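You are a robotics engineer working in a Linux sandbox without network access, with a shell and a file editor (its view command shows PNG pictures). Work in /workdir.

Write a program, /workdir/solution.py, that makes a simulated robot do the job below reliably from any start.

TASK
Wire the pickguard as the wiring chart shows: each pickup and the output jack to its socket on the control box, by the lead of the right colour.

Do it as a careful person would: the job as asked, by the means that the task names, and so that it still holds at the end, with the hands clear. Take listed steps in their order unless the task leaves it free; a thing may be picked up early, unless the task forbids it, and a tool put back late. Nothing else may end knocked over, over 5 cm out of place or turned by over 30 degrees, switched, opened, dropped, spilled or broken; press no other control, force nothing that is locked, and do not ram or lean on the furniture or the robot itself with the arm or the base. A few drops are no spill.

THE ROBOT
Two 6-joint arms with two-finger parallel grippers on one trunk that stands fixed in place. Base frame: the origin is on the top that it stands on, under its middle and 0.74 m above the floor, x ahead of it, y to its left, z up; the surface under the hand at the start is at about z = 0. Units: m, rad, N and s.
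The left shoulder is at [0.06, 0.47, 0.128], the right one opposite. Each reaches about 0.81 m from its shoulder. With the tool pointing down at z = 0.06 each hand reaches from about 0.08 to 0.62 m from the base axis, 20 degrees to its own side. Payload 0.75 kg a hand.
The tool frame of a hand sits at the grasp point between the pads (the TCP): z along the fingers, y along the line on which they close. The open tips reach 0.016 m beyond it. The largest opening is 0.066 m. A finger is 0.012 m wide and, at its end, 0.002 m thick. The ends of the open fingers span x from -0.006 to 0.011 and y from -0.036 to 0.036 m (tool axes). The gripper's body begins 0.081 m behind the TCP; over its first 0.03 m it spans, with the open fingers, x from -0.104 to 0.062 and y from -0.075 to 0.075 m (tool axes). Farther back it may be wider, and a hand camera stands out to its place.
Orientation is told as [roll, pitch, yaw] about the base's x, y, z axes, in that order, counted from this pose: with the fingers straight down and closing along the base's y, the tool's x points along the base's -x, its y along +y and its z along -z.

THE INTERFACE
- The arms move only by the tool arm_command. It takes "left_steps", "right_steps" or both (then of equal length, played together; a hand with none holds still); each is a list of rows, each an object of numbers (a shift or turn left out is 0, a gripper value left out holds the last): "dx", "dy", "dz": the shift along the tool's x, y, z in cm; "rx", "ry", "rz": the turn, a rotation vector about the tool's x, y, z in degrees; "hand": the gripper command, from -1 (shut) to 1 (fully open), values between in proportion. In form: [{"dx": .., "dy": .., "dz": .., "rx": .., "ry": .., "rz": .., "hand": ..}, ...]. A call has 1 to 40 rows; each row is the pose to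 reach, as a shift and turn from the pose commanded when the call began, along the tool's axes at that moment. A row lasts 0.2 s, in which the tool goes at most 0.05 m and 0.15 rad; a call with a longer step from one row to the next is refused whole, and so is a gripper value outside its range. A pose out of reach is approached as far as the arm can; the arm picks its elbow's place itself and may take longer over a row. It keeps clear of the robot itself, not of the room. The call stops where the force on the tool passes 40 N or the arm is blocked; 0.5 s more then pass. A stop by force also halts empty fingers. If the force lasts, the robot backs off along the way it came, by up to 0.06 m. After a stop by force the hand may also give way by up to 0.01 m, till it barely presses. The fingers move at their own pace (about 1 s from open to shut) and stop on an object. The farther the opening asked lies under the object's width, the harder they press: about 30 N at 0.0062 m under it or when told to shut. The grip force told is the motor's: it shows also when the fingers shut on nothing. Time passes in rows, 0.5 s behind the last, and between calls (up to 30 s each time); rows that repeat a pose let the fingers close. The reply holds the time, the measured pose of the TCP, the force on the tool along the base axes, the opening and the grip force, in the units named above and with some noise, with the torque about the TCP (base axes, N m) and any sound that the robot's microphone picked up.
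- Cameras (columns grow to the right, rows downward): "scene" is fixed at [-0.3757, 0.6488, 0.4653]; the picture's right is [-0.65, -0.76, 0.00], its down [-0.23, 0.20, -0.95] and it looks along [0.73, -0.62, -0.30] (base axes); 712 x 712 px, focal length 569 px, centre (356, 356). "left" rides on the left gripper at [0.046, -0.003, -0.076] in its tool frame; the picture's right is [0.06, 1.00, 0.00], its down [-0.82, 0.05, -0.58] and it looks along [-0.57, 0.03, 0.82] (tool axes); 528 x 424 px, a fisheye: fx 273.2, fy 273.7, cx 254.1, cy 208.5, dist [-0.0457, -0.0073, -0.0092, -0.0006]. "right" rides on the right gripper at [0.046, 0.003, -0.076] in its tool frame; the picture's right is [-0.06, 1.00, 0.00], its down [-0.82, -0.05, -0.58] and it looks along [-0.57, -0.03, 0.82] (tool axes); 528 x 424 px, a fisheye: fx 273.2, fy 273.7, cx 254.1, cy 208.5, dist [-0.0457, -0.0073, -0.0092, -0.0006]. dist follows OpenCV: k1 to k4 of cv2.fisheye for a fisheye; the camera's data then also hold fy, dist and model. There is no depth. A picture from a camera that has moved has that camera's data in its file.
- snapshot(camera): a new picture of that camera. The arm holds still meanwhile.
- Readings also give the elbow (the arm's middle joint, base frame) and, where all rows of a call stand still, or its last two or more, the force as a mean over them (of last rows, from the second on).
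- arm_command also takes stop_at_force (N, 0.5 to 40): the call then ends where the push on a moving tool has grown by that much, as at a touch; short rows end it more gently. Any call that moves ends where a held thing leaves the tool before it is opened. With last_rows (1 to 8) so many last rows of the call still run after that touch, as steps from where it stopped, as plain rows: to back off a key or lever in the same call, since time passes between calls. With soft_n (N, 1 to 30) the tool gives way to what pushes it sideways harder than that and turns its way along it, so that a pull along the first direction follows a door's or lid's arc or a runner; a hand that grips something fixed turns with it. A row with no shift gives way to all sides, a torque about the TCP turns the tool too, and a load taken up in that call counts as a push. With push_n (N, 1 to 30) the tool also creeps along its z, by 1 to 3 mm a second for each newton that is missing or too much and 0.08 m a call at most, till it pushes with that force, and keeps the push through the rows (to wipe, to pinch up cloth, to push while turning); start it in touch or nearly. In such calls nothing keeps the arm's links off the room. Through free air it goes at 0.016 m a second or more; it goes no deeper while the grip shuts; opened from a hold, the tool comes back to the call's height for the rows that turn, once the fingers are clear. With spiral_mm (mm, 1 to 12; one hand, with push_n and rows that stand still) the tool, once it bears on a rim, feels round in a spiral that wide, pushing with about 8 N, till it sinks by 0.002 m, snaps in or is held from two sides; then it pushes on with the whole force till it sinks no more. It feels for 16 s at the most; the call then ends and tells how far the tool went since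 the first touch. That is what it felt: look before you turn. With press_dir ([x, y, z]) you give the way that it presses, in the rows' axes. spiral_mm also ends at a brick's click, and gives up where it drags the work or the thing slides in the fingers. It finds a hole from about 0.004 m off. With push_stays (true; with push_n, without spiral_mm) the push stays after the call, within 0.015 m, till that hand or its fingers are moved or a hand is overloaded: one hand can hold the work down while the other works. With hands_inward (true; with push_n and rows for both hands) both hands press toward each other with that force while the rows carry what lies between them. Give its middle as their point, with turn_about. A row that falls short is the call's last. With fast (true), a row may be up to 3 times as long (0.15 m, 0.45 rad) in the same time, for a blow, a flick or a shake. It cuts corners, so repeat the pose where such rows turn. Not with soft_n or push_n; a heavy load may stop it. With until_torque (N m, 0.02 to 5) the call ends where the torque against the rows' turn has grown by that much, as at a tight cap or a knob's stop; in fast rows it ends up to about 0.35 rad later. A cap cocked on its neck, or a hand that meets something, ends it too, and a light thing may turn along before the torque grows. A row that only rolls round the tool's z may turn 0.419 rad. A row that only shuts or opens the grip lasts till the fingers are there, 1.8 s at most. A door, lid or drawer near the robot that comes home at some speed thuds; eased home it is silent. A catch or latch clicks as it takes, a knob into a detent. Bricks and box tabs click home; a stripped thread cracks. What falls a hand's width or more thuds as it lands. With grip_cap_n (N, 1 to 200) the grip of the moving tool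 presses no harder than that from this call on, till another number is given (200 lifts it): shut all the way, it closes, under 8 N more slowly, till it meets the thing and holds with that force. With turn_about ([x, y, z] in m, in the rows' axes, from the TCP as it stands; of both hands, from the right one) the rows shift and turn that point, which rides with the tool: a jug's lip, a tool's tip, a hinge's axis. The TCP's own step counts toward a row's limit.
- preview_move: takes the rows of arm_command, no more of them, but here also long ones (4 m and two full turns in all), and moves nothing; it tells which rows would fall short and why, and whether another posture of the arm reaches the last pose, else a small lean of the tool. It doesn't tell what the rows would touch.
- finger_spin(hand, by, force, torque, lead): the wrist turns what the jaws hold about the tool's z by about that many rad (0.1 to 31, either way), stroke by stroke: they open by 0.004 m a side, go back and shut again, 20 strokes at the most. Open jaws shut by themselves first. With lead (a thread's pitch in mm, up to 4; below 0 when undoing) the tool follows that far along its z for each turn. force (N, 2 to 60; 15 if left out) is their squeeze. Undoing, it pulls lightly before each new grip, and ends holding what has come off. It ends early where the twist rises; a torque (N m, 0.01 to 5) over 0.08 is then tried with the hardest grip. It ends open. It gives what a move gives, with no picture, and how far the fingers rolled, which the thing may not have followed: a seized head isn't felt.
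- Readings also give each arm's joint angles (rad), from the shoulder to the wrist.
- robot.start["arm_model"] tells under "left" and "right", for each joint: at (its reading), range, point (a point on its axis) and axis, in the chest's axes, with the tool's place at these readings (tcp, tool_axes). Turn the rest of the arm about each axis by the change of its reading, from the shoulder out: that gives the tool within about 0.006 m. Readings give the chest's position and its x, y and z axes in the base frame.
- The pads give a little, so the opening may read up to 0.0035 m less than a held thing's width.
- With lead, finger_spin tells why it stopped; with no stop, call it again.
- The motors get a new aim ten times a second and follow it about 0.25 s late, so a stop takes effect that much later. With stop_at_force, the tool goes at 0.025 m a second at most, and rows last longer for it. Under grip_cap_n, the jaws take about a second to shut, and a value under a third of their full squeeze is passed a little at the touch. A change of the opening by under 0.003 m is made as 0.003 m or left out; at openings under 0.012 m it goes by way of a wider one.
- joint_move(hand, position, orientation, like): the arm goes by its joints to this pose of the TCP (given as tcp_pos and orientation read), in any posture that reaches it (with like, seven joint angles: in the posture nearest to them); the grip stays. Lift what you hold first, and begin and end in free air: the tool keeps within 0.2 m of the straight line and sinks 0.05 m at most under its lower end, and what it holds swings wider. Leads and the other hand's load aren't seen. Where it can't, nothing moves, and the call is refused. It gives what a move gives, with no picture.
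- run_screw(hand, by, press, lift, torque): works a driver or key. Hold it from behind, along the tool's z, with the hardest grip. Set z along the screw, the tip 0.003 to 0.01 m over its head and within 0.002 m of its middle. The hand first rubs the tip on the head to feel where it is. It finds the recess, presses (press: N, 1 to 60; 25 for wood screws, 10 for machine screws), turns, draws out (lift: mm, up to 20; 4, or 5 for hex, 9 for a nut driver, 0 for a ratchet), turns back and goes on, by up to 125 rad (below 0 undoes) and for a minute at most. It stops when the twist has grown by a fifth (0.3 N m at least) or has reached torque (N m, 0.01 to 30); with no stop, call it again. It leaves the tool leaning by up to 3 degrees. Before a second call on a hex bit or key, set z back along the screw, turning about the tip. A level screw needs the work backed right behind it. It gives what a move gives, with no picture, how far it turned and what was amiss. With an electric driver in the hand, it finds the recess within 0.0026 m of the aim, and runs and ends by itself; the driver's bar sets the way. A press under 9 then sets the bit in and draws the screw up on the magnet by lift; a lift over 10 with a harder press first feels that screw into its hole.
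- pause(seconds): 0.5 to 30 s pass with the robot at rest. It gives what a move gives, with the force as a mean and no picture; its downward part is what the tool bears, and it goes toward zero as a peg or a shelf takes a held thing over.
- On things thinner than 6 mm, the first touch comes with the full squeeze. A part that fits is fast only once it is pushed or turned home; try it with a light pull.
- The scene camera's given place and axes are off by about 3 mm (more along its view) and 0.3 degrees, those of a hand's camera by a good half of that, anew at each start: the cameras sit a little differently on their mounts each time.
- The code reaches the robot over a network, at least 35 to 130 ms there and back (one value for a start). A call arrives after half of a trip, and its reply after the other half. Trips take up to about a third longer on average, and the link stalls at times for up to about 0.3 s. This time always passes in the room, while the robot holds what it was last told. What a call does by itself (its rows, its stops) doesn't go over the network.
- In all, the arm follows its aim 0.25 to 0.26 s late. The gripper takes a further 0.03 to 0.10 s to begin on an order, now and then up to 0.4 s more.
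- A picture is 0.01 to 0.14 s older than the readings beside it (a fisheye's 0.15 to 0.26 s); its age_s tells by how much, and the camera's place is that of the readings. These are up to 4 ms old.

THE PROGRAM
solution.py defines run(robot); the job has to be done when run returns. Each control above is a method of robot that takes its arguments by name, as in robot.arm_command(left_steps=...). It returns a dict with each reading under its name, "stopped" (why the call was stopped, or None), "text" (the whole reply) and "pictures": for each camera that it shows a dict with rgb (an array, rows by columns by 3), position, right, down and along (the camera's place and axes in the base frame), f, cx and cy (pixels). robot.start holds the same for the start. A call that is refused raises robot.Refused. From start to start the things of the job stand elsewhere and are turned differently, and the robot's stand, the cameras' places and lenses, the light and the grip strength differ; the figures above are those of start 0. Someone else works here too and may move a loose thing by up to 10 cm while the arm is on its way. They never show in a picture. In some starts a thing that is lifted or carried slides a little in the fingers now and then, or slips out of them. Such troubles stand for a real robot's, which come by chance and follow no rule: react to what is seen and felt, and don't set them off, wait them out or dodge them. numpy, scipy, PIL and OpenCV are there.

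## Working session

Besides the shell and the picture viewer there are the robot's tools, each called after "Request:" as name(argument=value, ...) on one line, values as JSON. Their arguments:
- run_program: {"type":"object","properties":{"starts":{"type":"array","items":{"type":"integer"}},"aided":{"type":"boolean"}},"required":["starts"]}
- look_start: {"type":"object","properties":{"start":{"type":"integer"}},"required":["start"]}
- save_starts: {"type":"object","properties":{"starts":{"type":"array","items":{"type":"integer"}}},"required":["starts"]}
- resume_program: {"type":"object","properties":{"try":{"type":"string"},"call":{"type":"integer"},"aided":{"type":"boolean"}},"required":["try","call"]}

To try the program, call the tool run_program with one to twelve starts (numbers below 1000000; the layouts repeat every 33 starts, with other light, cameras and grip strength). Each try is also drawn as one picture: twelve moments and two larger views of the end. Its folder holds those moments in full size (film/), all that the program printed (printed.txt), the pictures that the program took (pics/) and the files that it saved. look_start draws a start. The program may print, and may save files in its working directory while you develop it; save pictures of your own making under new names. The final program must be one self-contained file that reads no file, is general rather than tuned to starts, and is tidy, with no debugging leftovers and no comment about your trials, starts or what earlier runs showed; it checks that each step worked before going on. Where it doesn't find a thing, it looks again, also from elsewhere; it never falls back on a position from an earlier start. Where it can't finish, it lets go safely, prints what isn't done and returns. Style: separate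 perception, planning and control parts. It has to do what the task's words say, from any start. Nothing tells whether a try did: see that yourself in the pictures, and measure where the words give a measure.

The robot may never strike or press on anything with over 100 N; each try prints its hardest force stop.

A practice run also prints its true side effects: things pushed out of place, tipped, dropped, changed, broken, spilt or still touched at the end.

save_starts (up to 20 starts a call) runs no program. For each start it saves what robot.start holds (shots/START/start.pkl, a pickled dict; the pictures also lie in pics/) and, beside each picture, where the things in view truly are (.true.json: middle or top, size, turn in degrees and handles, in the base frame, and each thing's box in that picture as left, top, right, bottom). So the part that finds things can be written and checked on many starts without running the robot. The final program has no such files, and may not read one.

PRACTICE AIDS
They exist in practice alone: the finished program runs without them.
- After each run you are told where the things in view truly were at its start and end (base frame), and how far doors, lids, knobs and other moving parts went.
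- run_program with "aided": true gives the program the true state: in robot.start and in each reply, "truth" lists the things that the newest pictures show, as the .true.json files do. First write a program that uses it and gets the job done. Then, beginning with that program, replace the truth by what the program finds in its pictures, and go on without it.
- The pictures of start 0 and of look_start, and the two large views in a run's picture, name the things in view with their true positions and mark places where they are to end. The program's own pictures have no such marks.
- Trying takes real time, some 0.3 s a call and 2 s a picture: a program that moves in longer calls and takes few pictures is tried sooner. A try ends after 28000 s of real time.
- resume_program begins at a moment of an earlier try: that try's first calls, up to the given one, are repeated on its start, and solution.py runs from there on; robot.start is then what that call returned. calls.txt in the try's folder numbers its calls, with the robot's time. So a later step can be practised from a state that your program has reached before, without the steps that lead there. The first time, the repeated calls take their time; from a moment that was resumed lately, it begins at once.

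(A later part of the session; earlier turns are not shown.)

```bash
cd /workdir && ls && wc -l src/*.py && cat build.py && cat lib.py
```

```text
ba.pkl
ba.py
ba2.pkl
ba2.py
build.py
chk.py
cont.py
dev.py
dv.py
exp1.py
exp2.py
exp3.py
exp4.py
exp5.py
explore_lib.py
fr.py
held.pkl
kfit.py
kin.py
kp.py
kp2.py
lay.py
lib.py
mk.py
mont.py
mos.py
pics
pv.py
runs
shots
solution.py
src
src_018
start0
sv0.pkl
sv3.pkl
sv5.pkl
t1.py
t10.py
t11.py
t12.py
t13.py
t14.py
t15.py
t16.py
t2.py
t3.py
t4.py
t5.py
t6.py
t7.py
t8.py
t9.py
tr.sh
v
x
   88 src/a_geom.py
  202 src/b_board.py
  243 src/b_plug.py
   57 src/b_qheld.py
  131 src/b_view.py
  252 src/c_plan.py
  199 src/d_arm.py
  400 src/e_task.py
 1572 total
import sys,re,glob
s=''.join(open(f).read() for f in sorted(glob.glob('/workdir/src/*.py')))
if sys.argv[1]=='final': s=re.sub(r'^ *#D .*\n','',s,flags=re.M)
else: s=re.sub(r'^( *)#D ',r'\1',s,flags=re.M)+open('/workdir/dev.py').read()+'\n'.join(sys.argv[2:])+'\n'
open('/workdir/solution.py','w').write(s); compile(s,'solution.py','exec')
import pickle,glob,sys,time,os
for f in ("a_geom","b_view","b_board","b_plug","b_qheld","c_plan"):
    if os.path.exists(f'/workdir/src/{f}.py'): exec(open(f'/workdir/src/{f}.py').read())
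np.set_printoptions(precision=2,suppress=True,linewidth=200)
def dots(im,pts,col,k=2,r=1.1):
    for p in np.reshape(pts,(-1,2)): cv2.circle(im,tuple((((p+.5)*k-.5)*16).clip(-9e4,9e4).astype(int).tolist()),int(16*r),col,-1,cv2.LINE_AA,4)
def big(v,k=2): return cv2.resize(v.rgb,None,fx=k,fy=k,interpolation=cv2.INTER_CUBIC).clip(0,255).astype(np.uint8)
def save(ims,cols=2,name='v/m.png'):
    h=max(i.shape[0] for i in ims); w=max(i.shape[1] for i in ims); ims=[np.pad(i,((0,h-i.shape[0]),(0,w-i.shape[1]),(0,0))) for i in ims]
    ims+=[0*ims[0]]*(-len(ims)%cols); cv2.imwrite('/workdir/'+name,np.vstack([np.hstack(ims[i:i+cols]) for i in range(0,len(ims),cols)])[...,::-1])
def load(run):
    L=pickle.load(open(f'/workdir/runs/{run}/log.pkl','rb')); S=L[0][2]; H={k:Hand(S,k) for k in ('right','left')}; last=S; V=[]
    for i,(n,k,r) in enumerate(L):
        if 'right_tcp_pos' in r: last=r
        if n=='snapshot' and k['camera'] in H:
            s=k['camera']; v=View(H[s],r['pictures'][s],np.array(last[s+'_joint angles'])[MOVING_JOINTS],last[s+'_gripper_width']); v.n=i; v.truth=r.get('truth'); v.width=last[s+'_gripper_width']; V.append(v)
    b=None
    if os.path.exists(f'/workdir/runs/{run}/cal.pkl'):
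        p,e=pickle.load(open(f'/workdir/runs/{run}/cal.pkl','rb')); b=Board(p)
        for k in H: H[k].errors=e[k]
    return L,H,V,b
```

```bash
cd /workdir && cat src/a_geom.py src/b_board.py
```

```text
import contextlib
import itertools

import numpy as np
import cv2
from scipy import ndimage
from scipy.interpolate import CubicSpline
from scipy.spatial.transform import Rotation

# ============================================================================
# Geometry
# ============================================================================

TOOL_DOWN = np.diag([-1.0, 1.0, -1.0])
UP = np.array([0.0, 0.0, 1.0])
MOVING_JOINTS = [0, 1, 3, 4, 5, 6]


def turn(rotvec):
    """Rotation matrix of a rotation vector."""
    return cv2.Rodrigues(np.asarray(rotvec, float))[0]


def rotvec(matrix):
    return Rotation.from_matrix(matrix).as_rotvec()


def nearest_rotation(matrix):
    u, _, vt = np.linalg.svd(matrix)
    return u @ vt


def hand_axes(angles):
    """Axes of the hand frame for [roll, pitch, yaw]: with the fingers down, x is ahead, y left and z up."""
    return Rotation.from_euler("xyz", angles).as_matrix()


def tool_axes(angles):
    return hand_axes(angles) @ TOOL_DOWN


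def wrap(angle):
    return (angle + np.pi) % (2 * np.pi) - np.pi


def heading(yaw):
    return np.array([np.cos(yaw), np.sin(yaw), 0.0])


def unit(vector):
    return vector / (np.linalg.norm(vector, axis=-1, keepdims=True) + 1e-12)


class Chain:
    """Kinematics of one arm."""

    def __init__(self, start, side):
        model = start["arm_model"][side]
        chest = np.array(start["chest position"])
        self.rest = np.array(model["at"])[MOVING_JOINTS]
        self.limits = np.array(model["range"])[MOVING_JOINTS]
        self.points = np.array(model["point"])[MOVING_JOINTS] + chest
        self.axes = unit(np.array(model["axis"])[MOVING_JOINTS])
        self.tcp = np.array(model["tcp"]) + chest
        self.tool = nearest_rotation(np.array(model["tool_axes"]).T)

    def forward(self, q):
        """Tool position, tool axes and Jacobian at the joint angles q."""
        rot, shift = np.eye(3), np.zeros(3)
        axes, points = np.empty((6, 3)), np.empty((6, 3))
        for i in range(6):
            axes[i], points[i] = rot @ self.axes[i], rot @ self.points[i] + shift
            rot = rot @ turn(self.axes[i] * (q[i] - self.rest[i]))
            shift = points[i] - rot @ self.points[i]
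        position = rot @ self.tcp + shift
        return position, rot @ self.tool, np.vstack([np.cross(axes, position - points).T, axes.T])

    def inverse(self, position, axes, seed):
        """Joint angles near seed that give the pose, or None."""
        q = np.array(seed, float)
        for _ in range(40):
            here, rot, jac = self.forward(q)
            error = np.r_[position - here, rotvec(axes @ rot.T)]
            if np.abs(error).max() < 1e-5:
                return q
            step = np.linalg.solve(jac.T @ jac + 1e-6 * np.eye(6), jac.T @ error)
            q += step * min(1.0, 0.3 / np.abs(step).max())
        return None


# ============================================================================
# Perception: the pickguard, and the hands' errors against it
# ============================================================================

# Board frame: origin on the table under the face of socket N, x into the sockets, y to the left.
GUARD_TOP = 0.026
SOCKET_HEIGHT = 0.0385
RING_RADIUS = 0.008
SOCKETS = {"NECK": 0.1664, "MIDDLE": 0.1132, "BRIDGE": 0.060,
           "N": 0.0, "M": -0.034, "B": -0.068, "OUT": -0.102, "JACK": -0.1933}
BAND_WIDTH = 0.013
# The inner edge of the pickguard's white border in mm, in pieces that have the border on their right.
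BAND_PIECES = [
    [(-51.1, 186.0), (-54.9, 140.6), (-55.9, 110.4), (-55.5, 85.3), (-52.7, 55.3), (-49.3, 32.6), (-46.3, 10.0),
     (-45.1, -12.5), (-46.1, -35.1), (-48.2, -57.8), (-49.7, -77.8), (-49.7, -97.9), (-46.5, -115.5),
     (-38.7, -130.5), (-27.4, -139.6), (-12.6, -144.6), (5.0, -146.3), (20.0, -145.2), (35.7, -141.5),
     (50.1, -134.9), (59.4, -127.6)],
    [(-4.0, 203.3), (-22.6, 203.5), (-44.0, 203.0)],
    [(62.0, 183.5), (18.0, 183.5)],
    [(69.1, 32.4), (74.1, 45.0), (84.9, 77.6), (87.5, 90.3), (91.8, 130.5), (92.7, 148.1), (93.6, 186.0)]]
LABELLED = (0.032, 0.189)       # span of y in which labels lie over the border's inner edge
# What stands on the pickguard and beside it: x, y and z from and to.
BLOCKS = np.array([
    [(0.0, 0.089), (0.153, 0.179), (0.026, 0.051)], [(0.0, 0.089), (0.100, 0.126), (0.026, 0.051)],
    [(0.0, 0.089), (0.047, 0.073), (0.026, 0.051)], [(0.0, 0.073), (-0.120, 0.019), (0.026, 0.051)],
    [(0.028, 0.068), (-0.115, 0.014), (0.051, 0.064)], [(-0.004, 0.05), (-0.209, -0.178), (0.010, 0.051)]])


class Board:
    """Where the board with the pickguard lies."""

    def __init__(self, pose):
        self.pose = np.array(pose, float)

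    @property
    def axes(self):
        return turn(UP * self.pose[2])

    def to_base(self, points):
        return np.asarray(points) @ self.axes.T + np.r_[self.pose[:2], 0]

    def to_local(self, points):
        return (points - np.r_[self.pose[:2], 0]) @ self.axes

    def socket(self, name):
        return self.to_base([0.0, SOCKETS[name], SOCKET_HEIGHT])


def band_stations():
    """Points on the border's inner edge, and the directions from them into the border."""
    points, normals = [], []
    for piece in BAND_PIECES:
        piece = np.c_[np.array(piece) / 1000, np.full(len(piece), GUARD_TOP)]
        length = np.r_[0, np.cumsum(np.linalg.norm(np.diff(piece, axis=0), axis=1))]
        curve, stations = CubicSpline(length, piece), np.arange(0, length[-1], 0.004)
        points.append(curve(stations))
        normals.append(np.cross(unit(curve(stations, 1)), UP))
    return np.vstack(points), np.vstack(normals)


def white_edges():
    """Points where the board turns white, each with the direction into the white and that along the edge."""
    inner, into = band_stations()
    along = np.cross(UP, into)
    plain = (inner[:, 0] > -0.046) | (inner[:, 1] < LABELLED[0]) | (inner[:, 1] > LABELLED[1])
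    edges = [(inner[plain], into[plain], along[plain]), (inner + BAND_WIDTH * into - 0.0007 * UP, -into, along)]
    angle = np.arange(16) * np.pi / 8
    radial = np.c_[0 * angle, np.cos(angle), np.sin(angle)]
    for y in SOCKETS.values():
        edges.append(([-0.0002, y, SOCKET_HEIGHT] + RING_RADIUS * radial, -radial, np.cross([1, 0, 0], radial)))
    return [np.vstack(column) for column in zip(*edges)]


BAND_INNER, BAND_INTO = band_stations()
EDGE_POINTS, EDGE_INTO, EDGE_ALONG = white_edges()
ON_RING = EDGE_POINTS[:, 2] > GUARD_TOP + 0.001


def hidden_by_blocks(eye, points):
    """Which points the blocks hide from the eye, both in the board frame."""
    span = (points - eye)[:, None, :, None]
    crossing = np.sort((BLOCKS - eye[:, None]) / np.where(np.abs(span) < 1e-9, 1e-9, span), axis=-1)
    enter, leave = crossing[..., 0].max(-1), crossing[..., 1].min(-1)
    return ((enter < leave) & (enter > 0) & (enter < 1)).any(1)


def match_band(view, board, reach):
    """The board's pose, within reach of the given one, at which the white border fits the view best."""
    pitch, best = 0.002, (-np.inf, board.pose)
    middle = BAND_INNER + BAND_INTO * BAND_WIDTH / 2
    shifts = np.arange(-reach, reach + 1e-6, pitch)
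    low, high = middle.min(0) - reach - 0.06, middle.max(0) + reach + 0.06
    colours, known = view.seen_from_above(board.to_base(level_grid(low, high, GUARD_TOP, pitch)))
    white = np.log(colours.min(-1) + 20)
    ridge = np.minimum(white - cv2.morphologyEx(white, cv2.MORPH_OPEN, np.ones((13, 13))), 0.7)
    ridge = cv2.GaussianBlur((ridge - 0.15) * known, (0, 0), 1.0).astype(np.float32)
    for yaw in np.radians(np.arange(-9, 9.1, 1.5)):
        places = (middle @ turn(UP * yaw).T)[::2, :2]
        grid = places + np.stack(np.meshgrid(shifts, shifts, indexing="ij"), -1)[:, :, None]
        score = sample(ridge, ((grid - low[:2]) / pitch)[..., ::-1]).mean(-1)
        i, j = np.unravel_index(score.argmax(), score.shape)
        if score[i, j] > best[0]:
            best = score[i, j], np.r_[board.to_base([shifts[i], shifts[j], 0])[:2], board.pose[2] + yaw]
    return Board(best[1])


def measure_edges(view, camera, board, reach, among=True):
    """The white edges found within reach px of where they are expected: indices, picture normals, places along these."""
    eye, points = board.to_local(camera.position), board.to_base(EDGE_POINTS)
    pixels = camera.project(points)
    tangent = unit(camera.project(board.to_base(EDGE_POINTS + 1e-4 * EDGE_ALONG)) - pixels)
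    normal = tangent[:, ::-1] * [1, -1]
    scale = ((camera.project(board.to_base(EDGE_POINTS + 1e-3 * EDGE_INTO)) - pixels) * normal).sum(1)
    normal *= np.sign(scale)[:, None]
    facing = np.where(ON_RING, unit(eye - EDGE_POINTS)[:, 0] < -0.3, True)
    usable = (among & facing & (np.abs(scale) > np.where(ON_RING, 0.6, 0.3)) & view.shows(pixels)
              & ~hidden_by_blocks(eye, EDGE_POINTS) & (~ON_RING | (reach <= 4)))
    steps = np.arange(-reach - 3, reach + 3.01, 0.25)
    lines = pixels[:, None] + steps[:, None] * normal[:, None]
    profile = sum(sample(view.rgb[..., 2], lines + k * tangent[:, None]) for k in (-0.7, 0, 0.7)) / 3
    rise = ndimage.gaussian_filter1d(profile, 3.2, order=1, axis=1) * 4
    rise *= view.shows(lines)
    peak = (rise * (np.abs(steps) <= reach) * (1 - 0.4 * (steps / reach) ** 2)).argmax(1).clip(1, len(steps) - 2)
    before, top, after = (rise[np.arange(len(peak)), peak + k] for k in (-1, 0, 1))
    found = usable & (top > 9) & (np.abs(before - after) < 2 * (2 * top - before - after))
    shift = steps[peak] + 0.125 * (after - before) / np.maximum(2 * top - before - after, 1e-6)
    return np.flatnonzero(found), normal[found], ((pixels * normal).sum(1) + shift)[found]


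def edge_misfit(camera, board, edges):
    index, normal, place = edges
    return (camera.project(board.to_base(EDGE_POINTS[index])) * normal).sum(1) - place - camera.hand.errors[12]


def fit(misfit, start, mean, spread, scale, rounds=4):
    """Robust least squares with a Gaussian prior; misfits well beyond scale count for little."""
    x = np.array(start, float)
    for _ in range(rounds):
        values = misfit(x)
        jac = np.stack([(misfit(x + 1e-3 * row) - values) / 1e-3 for row in np.diag(spread)], 1)
        weight = 1 / (scale ** 2 * (1 + (values / scale) ** 2) ** 2)
        x += spread * np.linalg.solve(jac.T @ (jac * weight[:, None]) + np.eye(len(x)),
                                      -jac.T @ (weight * values) - (x - mean) / spread)
    return x


def register(view, board, reach):
    """The board's edges in one view, found without trusting the camera's place; None if they don't fit."""
    board, given = match_band(view, board, reach), view.camera
    pivot = board.to_base([0, 0, GUARD_TOP])

    def moved(x):
        return Camera(view.hand, pivot + x[:3] + turn(x[3:]) @ (given.position - pivot), turn(x[3:]) @ given.axes)

    x, spread = np.zeros(6), np.array([0.01, 0.01, 0.01, 0.04, 0.04, 0.02])
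    for search in (14, 12, 9, 7, 5, 4, 3, 2):
        edges = measure_edges(view, moved(x), board, search)
        if len(edges[0]) < 40:
            return None
        x = fit(lambda x: edge_misfit(moved(x), board, edges), x, 0, spread, search * 0.6, 3)
    return edges if np.sum(np.abs(edge_misfit(moved(x), board, edges)) < 0.7) >= 70 else None


class Survey:
    """The board's pose and the hands' errors, fitted to all views of the board together."""

    ERROR_SPREAD = np.r_[np.full(6, 0.03), np.full(3, 0.002), np.full(3, 0.004), 0.3]

    def __init__(self, hands, guess):
        self.hands, self.board, self.views = hands, Board(guess), []

    def add(self, view):
        edges = register(view, self.board, 0.04 if self.views else 0.1)
        if edges is None:
            return False
        if not self.views:
            self.board.pose = match_band(view, self.board, 0.1).pose
        self.views.append((view, edges))
        for scale in (30, 8, 2):
            self.solve(scale, 2)
        return True

    def misfit(self, x):
        self.board.pose = x[:3]
        for hand, errors in zip(self.hands, x[3:].reshape(-1, 13)):
            hand.errors = errors
        return np.concatenate([edge_misfit(view.camera, self.board, edges) for view, edges in self.views])

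    def solve(self, scale, rounds):
        start = np.concatenate([self.board.pose] + [hand.errors for hand in self.hands])
        spread = np.concatenate([np.full(3, 0.1)] + [self.ERROR_SPREAD] * len(self.hands))
        mean = np.r_[self.board.pose, 0 * start[3:]]
        return self.misfit(fit(self.misfit, start, mean, spread, scale, rounds))

    def refine(self):
        """Measure all edges again where they are now expected; gives each view's count of edges that fit."""
        for reach, scale in ((4, 2), (2, 1)):
            self.views = [(view, measure_edges(view, view.camera, self.board, reach)) for view, _ in self.views]
            self.solve(scale, 3)
        return [np.sum(np.abs(edge_misfit(view.camera, self.board, edges)) < 0.7) for view, edges in self.views]
```

```bash
cd /workdir && cat src/b_plug.py src/b_qheld.py src/b_view.py
```

```text
# ============================================================================
# Perception: plugs and leads
# ============================================================================

COLOURS = ("white", "yellow", "blue", "red")
PLUG_RADIUS = 0.005
CORD_RADIUS = 0.0016
BODY_HALF = 0.012       # a plug's place is the middle of its body
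BOOT_MIDDLE = -0.017
PIN_TIP = 0.0255
BOARD_TOP = 0.010
BOARD_LOW, BOARD_HIGH = np.array([-0.074, -0.224]), np.array([0.117, 0.232])
GUARD_OUTLINE = np.vstack([(BAND_INNER + BAND_WIDTH * BAND_INTO)[BAND_INNER[:, 1] < 0.1861][:105, :2],
                           [(0.075, -0.11), (0.075, 0.0), (0.105, 0.14), (0.105, 0.21), (-0.06, 0.216)]])


class Plug:
    """A plug's place and the direction of its pin."""

    def __init__(self, centre, yaw, pitch, score=0.0):
        self.centre, self.yaw, self.pitch, self.score = np.array(centre, float), yaw, pitch, score

    @property
    def axis(self):
        return axis_of(self.yaw, self.pitch)

    def at(self, along):
        return self.centre + np.multiply.outer(along, self.axis)


def axis_of(yaw, pitch):
    """Direction for a yaw and a pitch; a positive pitch points down."""
    return np.stack([np.cos(yaw) * np.cos(pitch), np.sin(yaw) * np.cos(pitch), -np.sin(pitch) + 0 * yaw], -1)


def ground_height(board, points):
    """Height of what lies under the points: table, board, pickguard or block."""
    local = board.to_local(np.reshape(points, (-1, 3)))
    height = BOARD_TOP * np.all((local[:, :2] > BOARD_LOW) & (local[:, :2] < BOARD_HIGH), axis=1)
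    outline = GUARD_OUTLINE.astype(np.float32)
    for i in np.flatnonzero(height):
        if cv2.pointPolygonTest(outline, (float(local[i, 0]), float(local[i, 1])), False) >= 0:
            height[i] = GUARD_TOP
    over = np.all((local[:, None, :2] > BLOCKS[:, :2, 0]) & (local[:, None, :2] < BLOCKS[:, :2, 1]), axis=2)
    return np.maximum(height, (over * BLOCKS[:, 2, 1]).max(1)).reshape(np.shape(points)[:-1])


def ramp(values, low, high):
    return np.clip((values - low) / (high - low), 0, 1)


def colour_maps(view):
    """For each lead's colour, how much each pixel looks like it, from 0 to 1."""
    logs = np.log(cv2.GaussianBlur(view.rgb, (0, 0), 0.6) + 8)
    warm, pale = logs[..., 0] - logs[..., 1], logs[..., 1] - logs[..., 2]
    grey = (np.abs(warm) < 0.15) & (np.abs(pale) < 0.2) & (logs[..., 1] > 4.2) & (view.free > 0)
    if grey.sum() > 500:
        warm, pale = warm - np.median(warm[grey]), pale - np.median(pale[grey])
    dimmest = view.rgb.min(-1)
    usual = cv2.medianBlur(dimmest.astype(np.uint8), 61).astype(np.float32)
    lit = ramp(view.rgb.max(-1), 20, 40)
    return {"blue": lit * ramp(-warm - pale, 0.2, 0.6),
            "red": lit * ramp(warm - pale, 0.15, 0.55) * ramp(warm, 0.2, 0.5),
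            "yellow": lit * ramp(pale - 2 * warm, 0.12, 0.34) * ramp(warm, -0.25, -0.1) * ramp(pale, 0.15, 0.3),
            "white": (ramp(np.log((dimmest + 8) / (usual + 8)), 0.05, 0.19)
                      * ramp(-np.hypot(warm, pale), -0.22, -0.12) * ramp(dimmest, 70, 100))}


def board_whites(view, board):
    """Mask of the board's own white parts: border, labels and sockets."""
    mask, camera = np.zeros(view.free.shape, np.uint8), view.camera
    inner, into = BAND_INNER, BAND_INTO
    for a, b in zip(inner - 0.002 * into, inner + (BAND_WIDTH + 0.002) * into):
        ends = camera.project(board.to_base([a, b]))
        thickness = 1 + int(0.003 * view.hand.focal[0] / np.linalg.norm(board.to_base(a) - camera.position))
        cv2.line(mask, *ends.round().astype(int).tolist(), 1, thickness)
    for low, high, z in (((-0.058, 0.037), (-0.042, 0.218), GUARD_TOP), ((-0.062, -0.212), (-0.040, -0.172), BOARD_TOP),
                         ((-0.004, -0.125), (0.11, 0.222), GUARD_TOP), ((0.0, -0.21), (0.07, 0.18), 0.05)):
        corners = np.array([(*low, z), (low[0], high[1], z), (*high, z), (high[0], low[1], z), (*low, z)])
        cv2.fillPoly(mask, [camera.project(board.to_base(subdivided(corners, 0.01))).round().astype(np.int32)], 1)
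    return mask > 0


class Sighting:
    """What one view shows of the loose plugs of one colour."""

    def __init__(self, view, colour, board=None, seated=()):
        self.view, self.camera, self.maps = view, view.camera, colour_maps(view)
        known = view.free > 0
        if board is not None:
            whites = board_whites(view, board)
            self.maps["white"] *= ~whites
            known &= ~whites | (colour != "white")
        covered = np.zeros(known.shape, np.uint8)
        for plug in seated:
            thickness = int(0.013 * view.hand.focal[0] / np.linalg.norm(plug.centre - self.camera.position)) + 2
            cv2.line(covered, *self.camera.project(plug.at(np.array([-0.018, 0.012]))).round().astype(int).tolist(),
                     1, thickness)
        self.known = (known & (covered == 0)).astype(np.float32)
        self.signal = ((self.maps[colour] - 0.5) * self.known).astype(np.float32)

    def scores(self, centres, axes, margin):
        """How well the outlines of plugs at these places fit: 1 at best, 0 where nothing is seen."""
        along, across, towards, weight = outline_probes(margin).T
        sight = unit(centres - self.camera.position)
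        side = unit(np.cross(axes, sight))
        rim = np.cross(side, axes) * -np.sign((axes * sight).sum(-1, keepdims=True))
        points = (centres[:, None] + along[:, None] * axes[:, None] + across[:, None] * side[:, None]
                  + towards[:, None] * rim[:, None])
        return sample(self.signal, self.camera.project(points)) @ weight * 2 / np.abs(weight).sum()

    def clutter(self, points):
        """The share of the points at which some lead shows."""
        return sample(np.max(list(self.maps.values()), 0).astype(np.float32), self.camera.project(points)).mean()


def outline_probes(margin):
    """Points just inside (weight above 0) and just outside a plug's outline: along, across, towards the eye, weight."""
    probes = []
    sides = [(s, 0.0051, 1) for s in np.linspace(-0.009, 0.009, 7)]
    sides += [(-0.0145, 0.0037, 1.5), (-0.017, 0.0033, 1.5), (-0.0195, 0.0028, 1.5)]
    for along, radius, weight in sides:
        for side in (-1, 1):
            probes += [(along, side * (radius - margin), 0, weight), (along, side * (radius + margin), 0, -weight)]
    for angle in np.radians([40, 55, 125, 140]):
        for sign in (-1, 1):
            probes.append((BODY_HALF - 1.2 * sign * margin, 0.0049 * np.cos(angle), 0.0049 * np.sin(angle), 2 * sign))
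    probes += [(-0.024, 0, 0, 1.5), (-0.027, 0, 0, 1.5), (0.021, 0, 0, -1.5), (0.031, 0, 0, -1.5)]
    return np.array(probes)


def best_of(score, start, spread, rounds=10, count=250):
    """The parameters near start with the highest score, by ever narrower random search."""
    chance = np.random.default_rng(0)
    mean, shape = np.array(start, float), np.diag(np.square(spread))
    for _ in range(rounds):
        tries = chance.multivariate_normal(mean, shape, count, method="eigh")
        elite = tries[np.argsort(-score(tries))[:count // 8]]
        mean, shape = elite.mean(0), 0.75 * np.cov(elite.T) + 0.25 * shape
    return mean, score(mean[None])[0]


def find_plugs(sighting, board):
    """The plugs that one view shows, taken to lie level on what is under them; the clearest first."""
    camera = sighting.camera
    thickness = cv2.distanceTransform((sighting.signal > 0).astype(np.uint8), cv2.DIST_L2, 5)
    rows, columns = np.nonzero((thickness >= 1.9) & (thickness == cv2.dilate(thickness, np.ones((9, 9)))))
    yaws, found, tried = np.radians(np.arange(0, 360, 12)), [], []
    for i in np.argsort(-thickness[rows, columns])[:120]:
        ray = camera.rays([columns[i], rows[i]])
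        if ray[2] > -0.35:
            continue
        for level in (GUARD_TOP, BOARD_TOP, 0.0):
            seed = camera.position + ray * (level + PLUG_RADIUS - camera.position[2]) / ray[2]
            if ground_height(board, seed) >= level:
                break
        size = thickness[rows[i], columns[i]] * np.linalg.norm(seed - camera.position) / camera.hand.focal[0]
        behind = board.to_local(seed)[0] > 0.1 and BOARD_LOW[1] < board.to_local(seed)[1] < BOARD_HIGH[1]
        if behind or not 0.0028 < size < 0.009 or any(np.linalg.norm(seed - other) < 0.006 for other in tried):
            continue
        tried.append(seed)
        axes = np.repeat(axis_of(yaws, 0.0), 7, 0)
        centres = seed + axes * np.tile(np.linspace(-0.009, 0.009, 7), len(yaws))[:, None]
        scores = sighting.scores(centres, axes, 0.0018)
        if scores.max() > 0.4:
            best = scores.argmax()
            x, score = best_of(lambda x: sighting.scores(np.c_[x[:, :2], np.full(len(x), seed[2])],
                                                         axis_of(x[:, 2], 0.0), 0.0013),
                               np.r_[centres[best, :2], yaws[best // 7]], [0.002, 0.002, 0.1], 5, 80)
            found.append(Plug(np.r_[x[:2], seed[2]], x[2], 0.0, score))
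    return distinct([plug for plug in found if plug.score > 0.5])


def distinct(plugs):
    """The plugs without repeats, the clearest first."""
    kept = []
    for plug in sorted(plugs, key=lambda plug: -plug.score):
        if all(np.linalg.norm((plug.centre - other.centre)[:2]) > 0.012 for other in kept):
            kept.append(plug)
    return kept


def fit_plug(sightings, guess):
    """The plug near guess that fits several views; its score is that of the worst of them."""
    def scores(x, margin):
        return np.array([sighting.scores(x[:, :3], axis_of(x[:, 3], x[:, 4]), margin) for sighting in sightings])

    x = np.r_[guess.centre, guess.yaw, guess.pitch]
    free = np.array([1, 1, len(sightings) > 1, 1, len(sightings) > 1])
    for margin, spread in ((0.0018, [0.003, 0.003, 0.004, 0.1, 0.15]), (0.0007, [0.001, 0.001, 0.0015, 0.03, 0.06])):
        x, _ = best_of(lambda x: scores(x, margin).mean(0), x, free * spread)
    #D if 'SPY' in globals(): note('  views', scores(x[None], 0.0013).ravel())
    return Plug(x[:3], x[3], x[4], (scores(x[None], 0.0013).min() + scores(x[None], 0.0013).mean()) / 2)


def settled(plug, board):
    """The plug laid exactly level on what is under it, if that is how it seems to lie; else the plug as it is."""
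    rear, front = ground_height(board, plug.at(np.array([-BODY_HALF, BODY_HALF])))
    tilted = abs(plug.pitch) > (0.12 if plug.score > 0.85 else 0.35)
    if rear != front or tilted or not -0.003 < plug.centre[2] - PLUG_RADIUS - rear < 0.0042:
        return plug
    return Plug(np.r_[plug.centre[:2], rear + PLUG_RADIUS], plug.yaw, 0.0, plug.score)


def find_cords(sighting, board):
    """Straight stretches of a lead's cord that lie on the bare table, each given as a plug lying there."""
    camera = sighting.camera
    thickness = cv2.distanceTransform((sighting.signal > 0).astype(np.uint8), cv2.DIST_L2, 5)
    rows, columns = np.nonzero((thickness > 0) & (thickness == cv2.dilate(thickness, np.ones((3, 3)))))
    rays = camera.rays(np.c_[columns, rows])
    rays = rays[rays[:, 2] < -0.55]
    seeds = camera.position + rays * (CORD_RADIUS - camera.position[2]) / rays[:, 2:]
    yaws = np.radians(np.arange(0, 180, 7.5))
    along = axis_of(yaws, 0.0)[:, None] * np.linspace(-0.012, 0.012, 9)[:, None]
    across = np.cross(UP, axis_of(yaws, 0.0))[:, None] * 0.0055
    found = []
    for seed in seeds[ground_height(board, seeds) == 0]:
        on, left, right = (sample(sighting.signal, camera.project(seed + along + side * across)).mean(1)
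                           for side in (0, 1, -1))
        scores = on - np.maximum(left, right)
        found.append(Plug(np.r_[seed[:2], PLUG_RADIUS], yaws[scores.argmax()], 0.0, scores.max()))
    return distinct([cord for cord in found if cord.score > 0.7])


def plug_in_socket(board, socket):
    return Plug(board.socket(socket) - BODY_HALF * board.axes[:, 0], board.pose[2], 0.0)


def measure_gap(view, colour, board, socket):
    """How far the plug in a socket is from home; None if no plug of the colour is in it."""
    sighting, home = Sighting(view, colour), plug_in_socket(board, socket)

    def scores(x, margin):
        centres = home.centre + np.c_[-x[:, 0], x[:, 1], 0 * x[:, 0]] @ board.axes.T
        return sighting.scores(centres, axis_of(home.yaw + x[:, 2], 0.0), margin)

    gaps = np.arange(-0.002, 0.012, 0.0005)
    start = gaps[scores(np.c_[gaps, 0 * gaps, 0 * gaps], 0.0013).argmax()]
    x, _ = best_of(lambda x: scores(x, 0.0008), [start, 0, 0], [0.001, 0.0006, 0.02], 6, 120)
    #D note('gap', socket, x * 1000, scores(x[None], 0.0013))
    return x[0] if scores(x[None], 0.0013)[0] > 0.55 and abs(x[1]) < 0.003 and x[0] < 0.0085 else None


# ============================================================================
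# Perception: the plug between the fingers
# ============================================================================

HEIGHT_NOISE = 0.0006       # of a held plug's height, as one picture tells it


def pin_probes(margin):
    """Points inside (weight above 0) and outside the pin's outline in the picture: along, across, upward, weight."""
    probes = [(0.0275 - 1.3 * margin, 0, 0, 5), (0.0275 + 1.3 * margin, 0, 0, -5)]
    for along, side in itertools.product((0.020, 0.0225, 0.025), (-1, 1)):
        probes += [(along, side * (0.0016 - margin), 0, 1), (along, side * (0.0016 + margin), 0, -1)]
    return np.array(probes)


def boot_probes(margin):
    """The same for the boot and the body's shoulder."""
    probes = []
    for side in (-1, 1):
        for along, radius in ((-0.015, 0.0035), (-0.017, 0.0031), (-0.019, 0.0028)):
            probes += [(along, side * (radius - margin), 0, 1), (along, side * (radius + margin), 0, -1)]
        for along, across, upward in ((-0.0212, 0.0021, -0.0012), (-0.0112, 0.0046, -0.002)):
            probes += [(along + margin, side * across, upward, 2), (along - margin, side * across, upward, -2)]
    return np.array(probes)


def find_held(view, colour, expected):
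    """The held plug in the hand frame, from a view with its pin over the board; the expected one where that is unclear."""
    camera = view.hand.camera_on_tool().carried(np.zeros(3), TOOL_DOWN)
    logs = np.log(cv2.GaussianBlur(view.rgb, (0, 0), 0.8) + 8)
    warmth = logs[..., 0] - logs[..., 2]
    ahead = sample(warmth, camera.project(level_grid((0.028, -0.004), (0.036, 0.004), expected.centre[2], 0.001)))
    metal, coloured = ramp(1 - warmth / max(np.percentile(ahead, 75), 0.2), 0, 0.7), colour_maps(view)[colour]
    frame, spread = hand_axes((0, expected.pitch, 0)).T, np.array([0.004, 0.001, 0.0025])

    def fits(shifts, margin):
        return np.array([sample(signal, camera.project(expected.centre + shifts[:, None] + probes[:, :3] @ frame))
                         @ probes[:, 3] * 2 / np.abs(probes[:, 3]).sum()
                         for signal, probes in ((metal, pin_probes(margin)), (coloured, boot_probes(margin)))])

    shift = np.zeros(3)
    for margin, width, count in ((0.0013, 1.2, 600), (0.0006, 0.3, 200)):
        shift, _ = best_of(lambda x: fits(x, margin).mean(0) - 0.012 * ((x / spread) ** 2).sum(1),
                           shift, width * spread, 6, count)
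    pin, boot = fits(shift[None], 0.001)[:, 0]
    if pin < 0.6 or boot < 0.5:
        return expected
    shift[2] -= np.clip(shift[2], -HEIGHT_NOISE, HEIGHT_NOISE)
    return Plug(expected.centre + shift, 0.0, expected.pitch, min(pin, boot))


def as_tilted(held, expected):
    """The held plug with its pin's tip kept, but the tip's odd height put down to a tilt: one view can't tell which."""
    pitch = held.pitch + np.clip((expected.centre[2] - held.centre[2]) / PIN_TIP, -0.2, 0.2)
    return Plug(held.at(PIN_TIP) - PIN_TIP * axis_of(0.0, pitch), 0.0, pitch, held.score)


# ============================================================================
# Perception: cameras
# ============================================================================

# A finger's outline as its camera sees it: tool x, distance out from the pad, tool z.
FINGER_OUTLINE = np.array([
    (0.008, 0.0, 0.016), (-0.001, 0.0, 0.016), (-0.0135, 0.0, -0.058), (-0.03, 0.0, -0.09), (0.0, 0.09, -0.09),
    (0.014, 0.09, -0.025), (0.014, 0.028, -0.025), (0.014, 0.0124, -0.029), (0.008, 0.002, 0.016)])
FIELD_RADIUS = 270      # px
LOWEST_ROW = 385


class Hand:
    """Where one hand and its camera truly are, given the joint readings."""

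    def __init__(self, start, side):
        self.side = side
        self.chain = Chain(start, side)
        picture = start["pictures"][side]
        self.focal = np.array([picture["f"], picture["fy"]])
        self.centre = np.array([picture["cx"], picture["cy"]])
        self.distortion = np.array(picture["dist"])
        axes = tool_axes(start[side + "_orientation"])
        self.mount = axes.T @ (np.array(picture["position"]) - start[side + "_tcp_pos"])
        self.mount_axes = axes.T @ self.given_axes(picture)
        # Joint offsets, shift and turn of the camera on its mount, and the px by which white things grow.
        self.errors = np.zeros(13)

    @staticmethod
    def given_axes(picture):
        return nearest_rotation(np.array([picture["right"], picture["down"], picture["along"]]).T)

    @property
    def offset(self):
        return self.errors[:6]

    def joints_at(self, picture, seed):
        """The joint readings that belong to a picture."""
        axes = self.given_axes(picture) @ self.mount_axes.T
        q = self.chain.inverse(np.array(picture["position"]) - axes @ self.mount, axes, seed)
        return seed if q is None else q

    def camera_on_tool(self):
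        return Camera(self, self.mount + self.errors[6:9], turn(self.errors[9:12]) @ self.mount_axes)

    def camera(self, q):
        position, axes, _ = self.chain.forward(q + self.offset)
        return self.camera_on_tool().carried(position, axes)


class Camera:
    """A hand's fisheye camera at a place."""

    def __init__(self, hand, position, axes):
        self.hand, self.position, self.axes = hand, position, axes

    def carried(self, position, axes):
        return Camera(self.hand, position + axes @ self.position, axes @ self.axes)

    def bend(self, angle):
        return 1 + np.polyval(np.r_[self.hand.distortion[::-1], 0], np.minimum(angle, 1.3) ** 2)

    def project(self, points):
        local = (points - self.position) @ self.axes
        radius = np.hypot(local[..., 0], local[..., 1]) + 1e-12
        angle = np.arctan2(radius, local[..., 2])
        return local[..., :2] * (angle * self.bend(angle) / radius)[..., None] * self.hand.focal + self.hand.centre

    def rays(self, pixels):
        flat = (np.asarray(pixels, float) - self.hand.centre) / self.hand.focal
        radius = np.linalg.norm(flat, axis=-1) + 1e-12
        angle = radius
        for _ in range(10):
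            angle = radius / self.bend(angle)
        return np.concatenate([flat * (np.sin(angle) / radius)[..., None], np.cos(angle)[..., None]], -1) @ self.axes.T


class View:
    """A hand camera's picture with the joint readings at which it was taken."""

    def __init__(self, hand, picture, seed, opening):
        self.hand = hand
        self.q = hand.joints_at(picture, seed)
        self.rgb = np.asarray(picture["rgb"], np.float32)
        self.free = self.unhidden(opening)

    @property
    def camera(self):
        return self.hand.camera(self.q)

    def unhidden(self, opening):
        """Mask of the pixels that show the room, not the fingers."""
        mask = np.zeros(self.rgb.shape[:2], np.uint8)
        cv2.circle(mask, tuple(int(c) for c in self.hand.centre), FIELD_RADIUS, 1, -1)
        mask[LOWEST_ROW:] = 0
        for side in (-1, 1):
            outline = subdivided(np.vstack([FINGER_OUTLINE, FINGER_OUTLINE[:1]]), 0.004)
            outline[:, 1] = side * (outline[:, 1] + opening / 2)
            cv2.fillPoly(mask, [self.hand.camera_on_tool().project(outline).round().astype(np.int32)], 0)
        return cv2.erode(mask, np.ones((9, 9), np.uint8), borderValue=0).astype(np.float32)

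    def shows(self, pixels):
        return sample(self.free, pixels) > 0.99

    def seen_from_above(self, points):
        """The colours at points of a level grid, and where they are known."""
        pixels = self.camera.project(points)
        return sample(self.rgb, pixels), self.shows(pixels)


def sample(image, pixels):
    """Values of an image at an array of (column, row) places; zero outside it."""
    flat = np.asarray(pixels, np.float32).reshape(-1, 2)
    padded = np.pad(flat, ((0, -len(flat) % 256), (0, 0))).reshape(-1, 256, 2)
    values = cv2.remap(image, padded, None, cv2.INTER_LINEAR)
    return values.reshape((-1,) + image.shape[2:])[:len(flat)].reshape(np.shape(pixels)[:-1] + image.shape[2:])


def level_grid(low, high, z, pitch):
    """Points of a level grid; rows run along x, columns along y."""
    x, y = np.meshgrid(np.arange(low[0], high[0], pitch), np.arange(low[1], high[1], pitch), indexing="ij")
    return np.stack([x, y, np.full_like(x, z)], -1)


def subdivided(points, pitch):
    """Points along a polyline, about pitch apart."""
    length = np.r_[0, np.cumsum(np.linalg.norm(np.diff(points, axis=0), axis=1))]
    stations = np.linspace(0, length[-1], int(length[-1] / pitch) + 2)
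    return np.stack([np.interp(stations, length, column) for column in points.T], -1)
```

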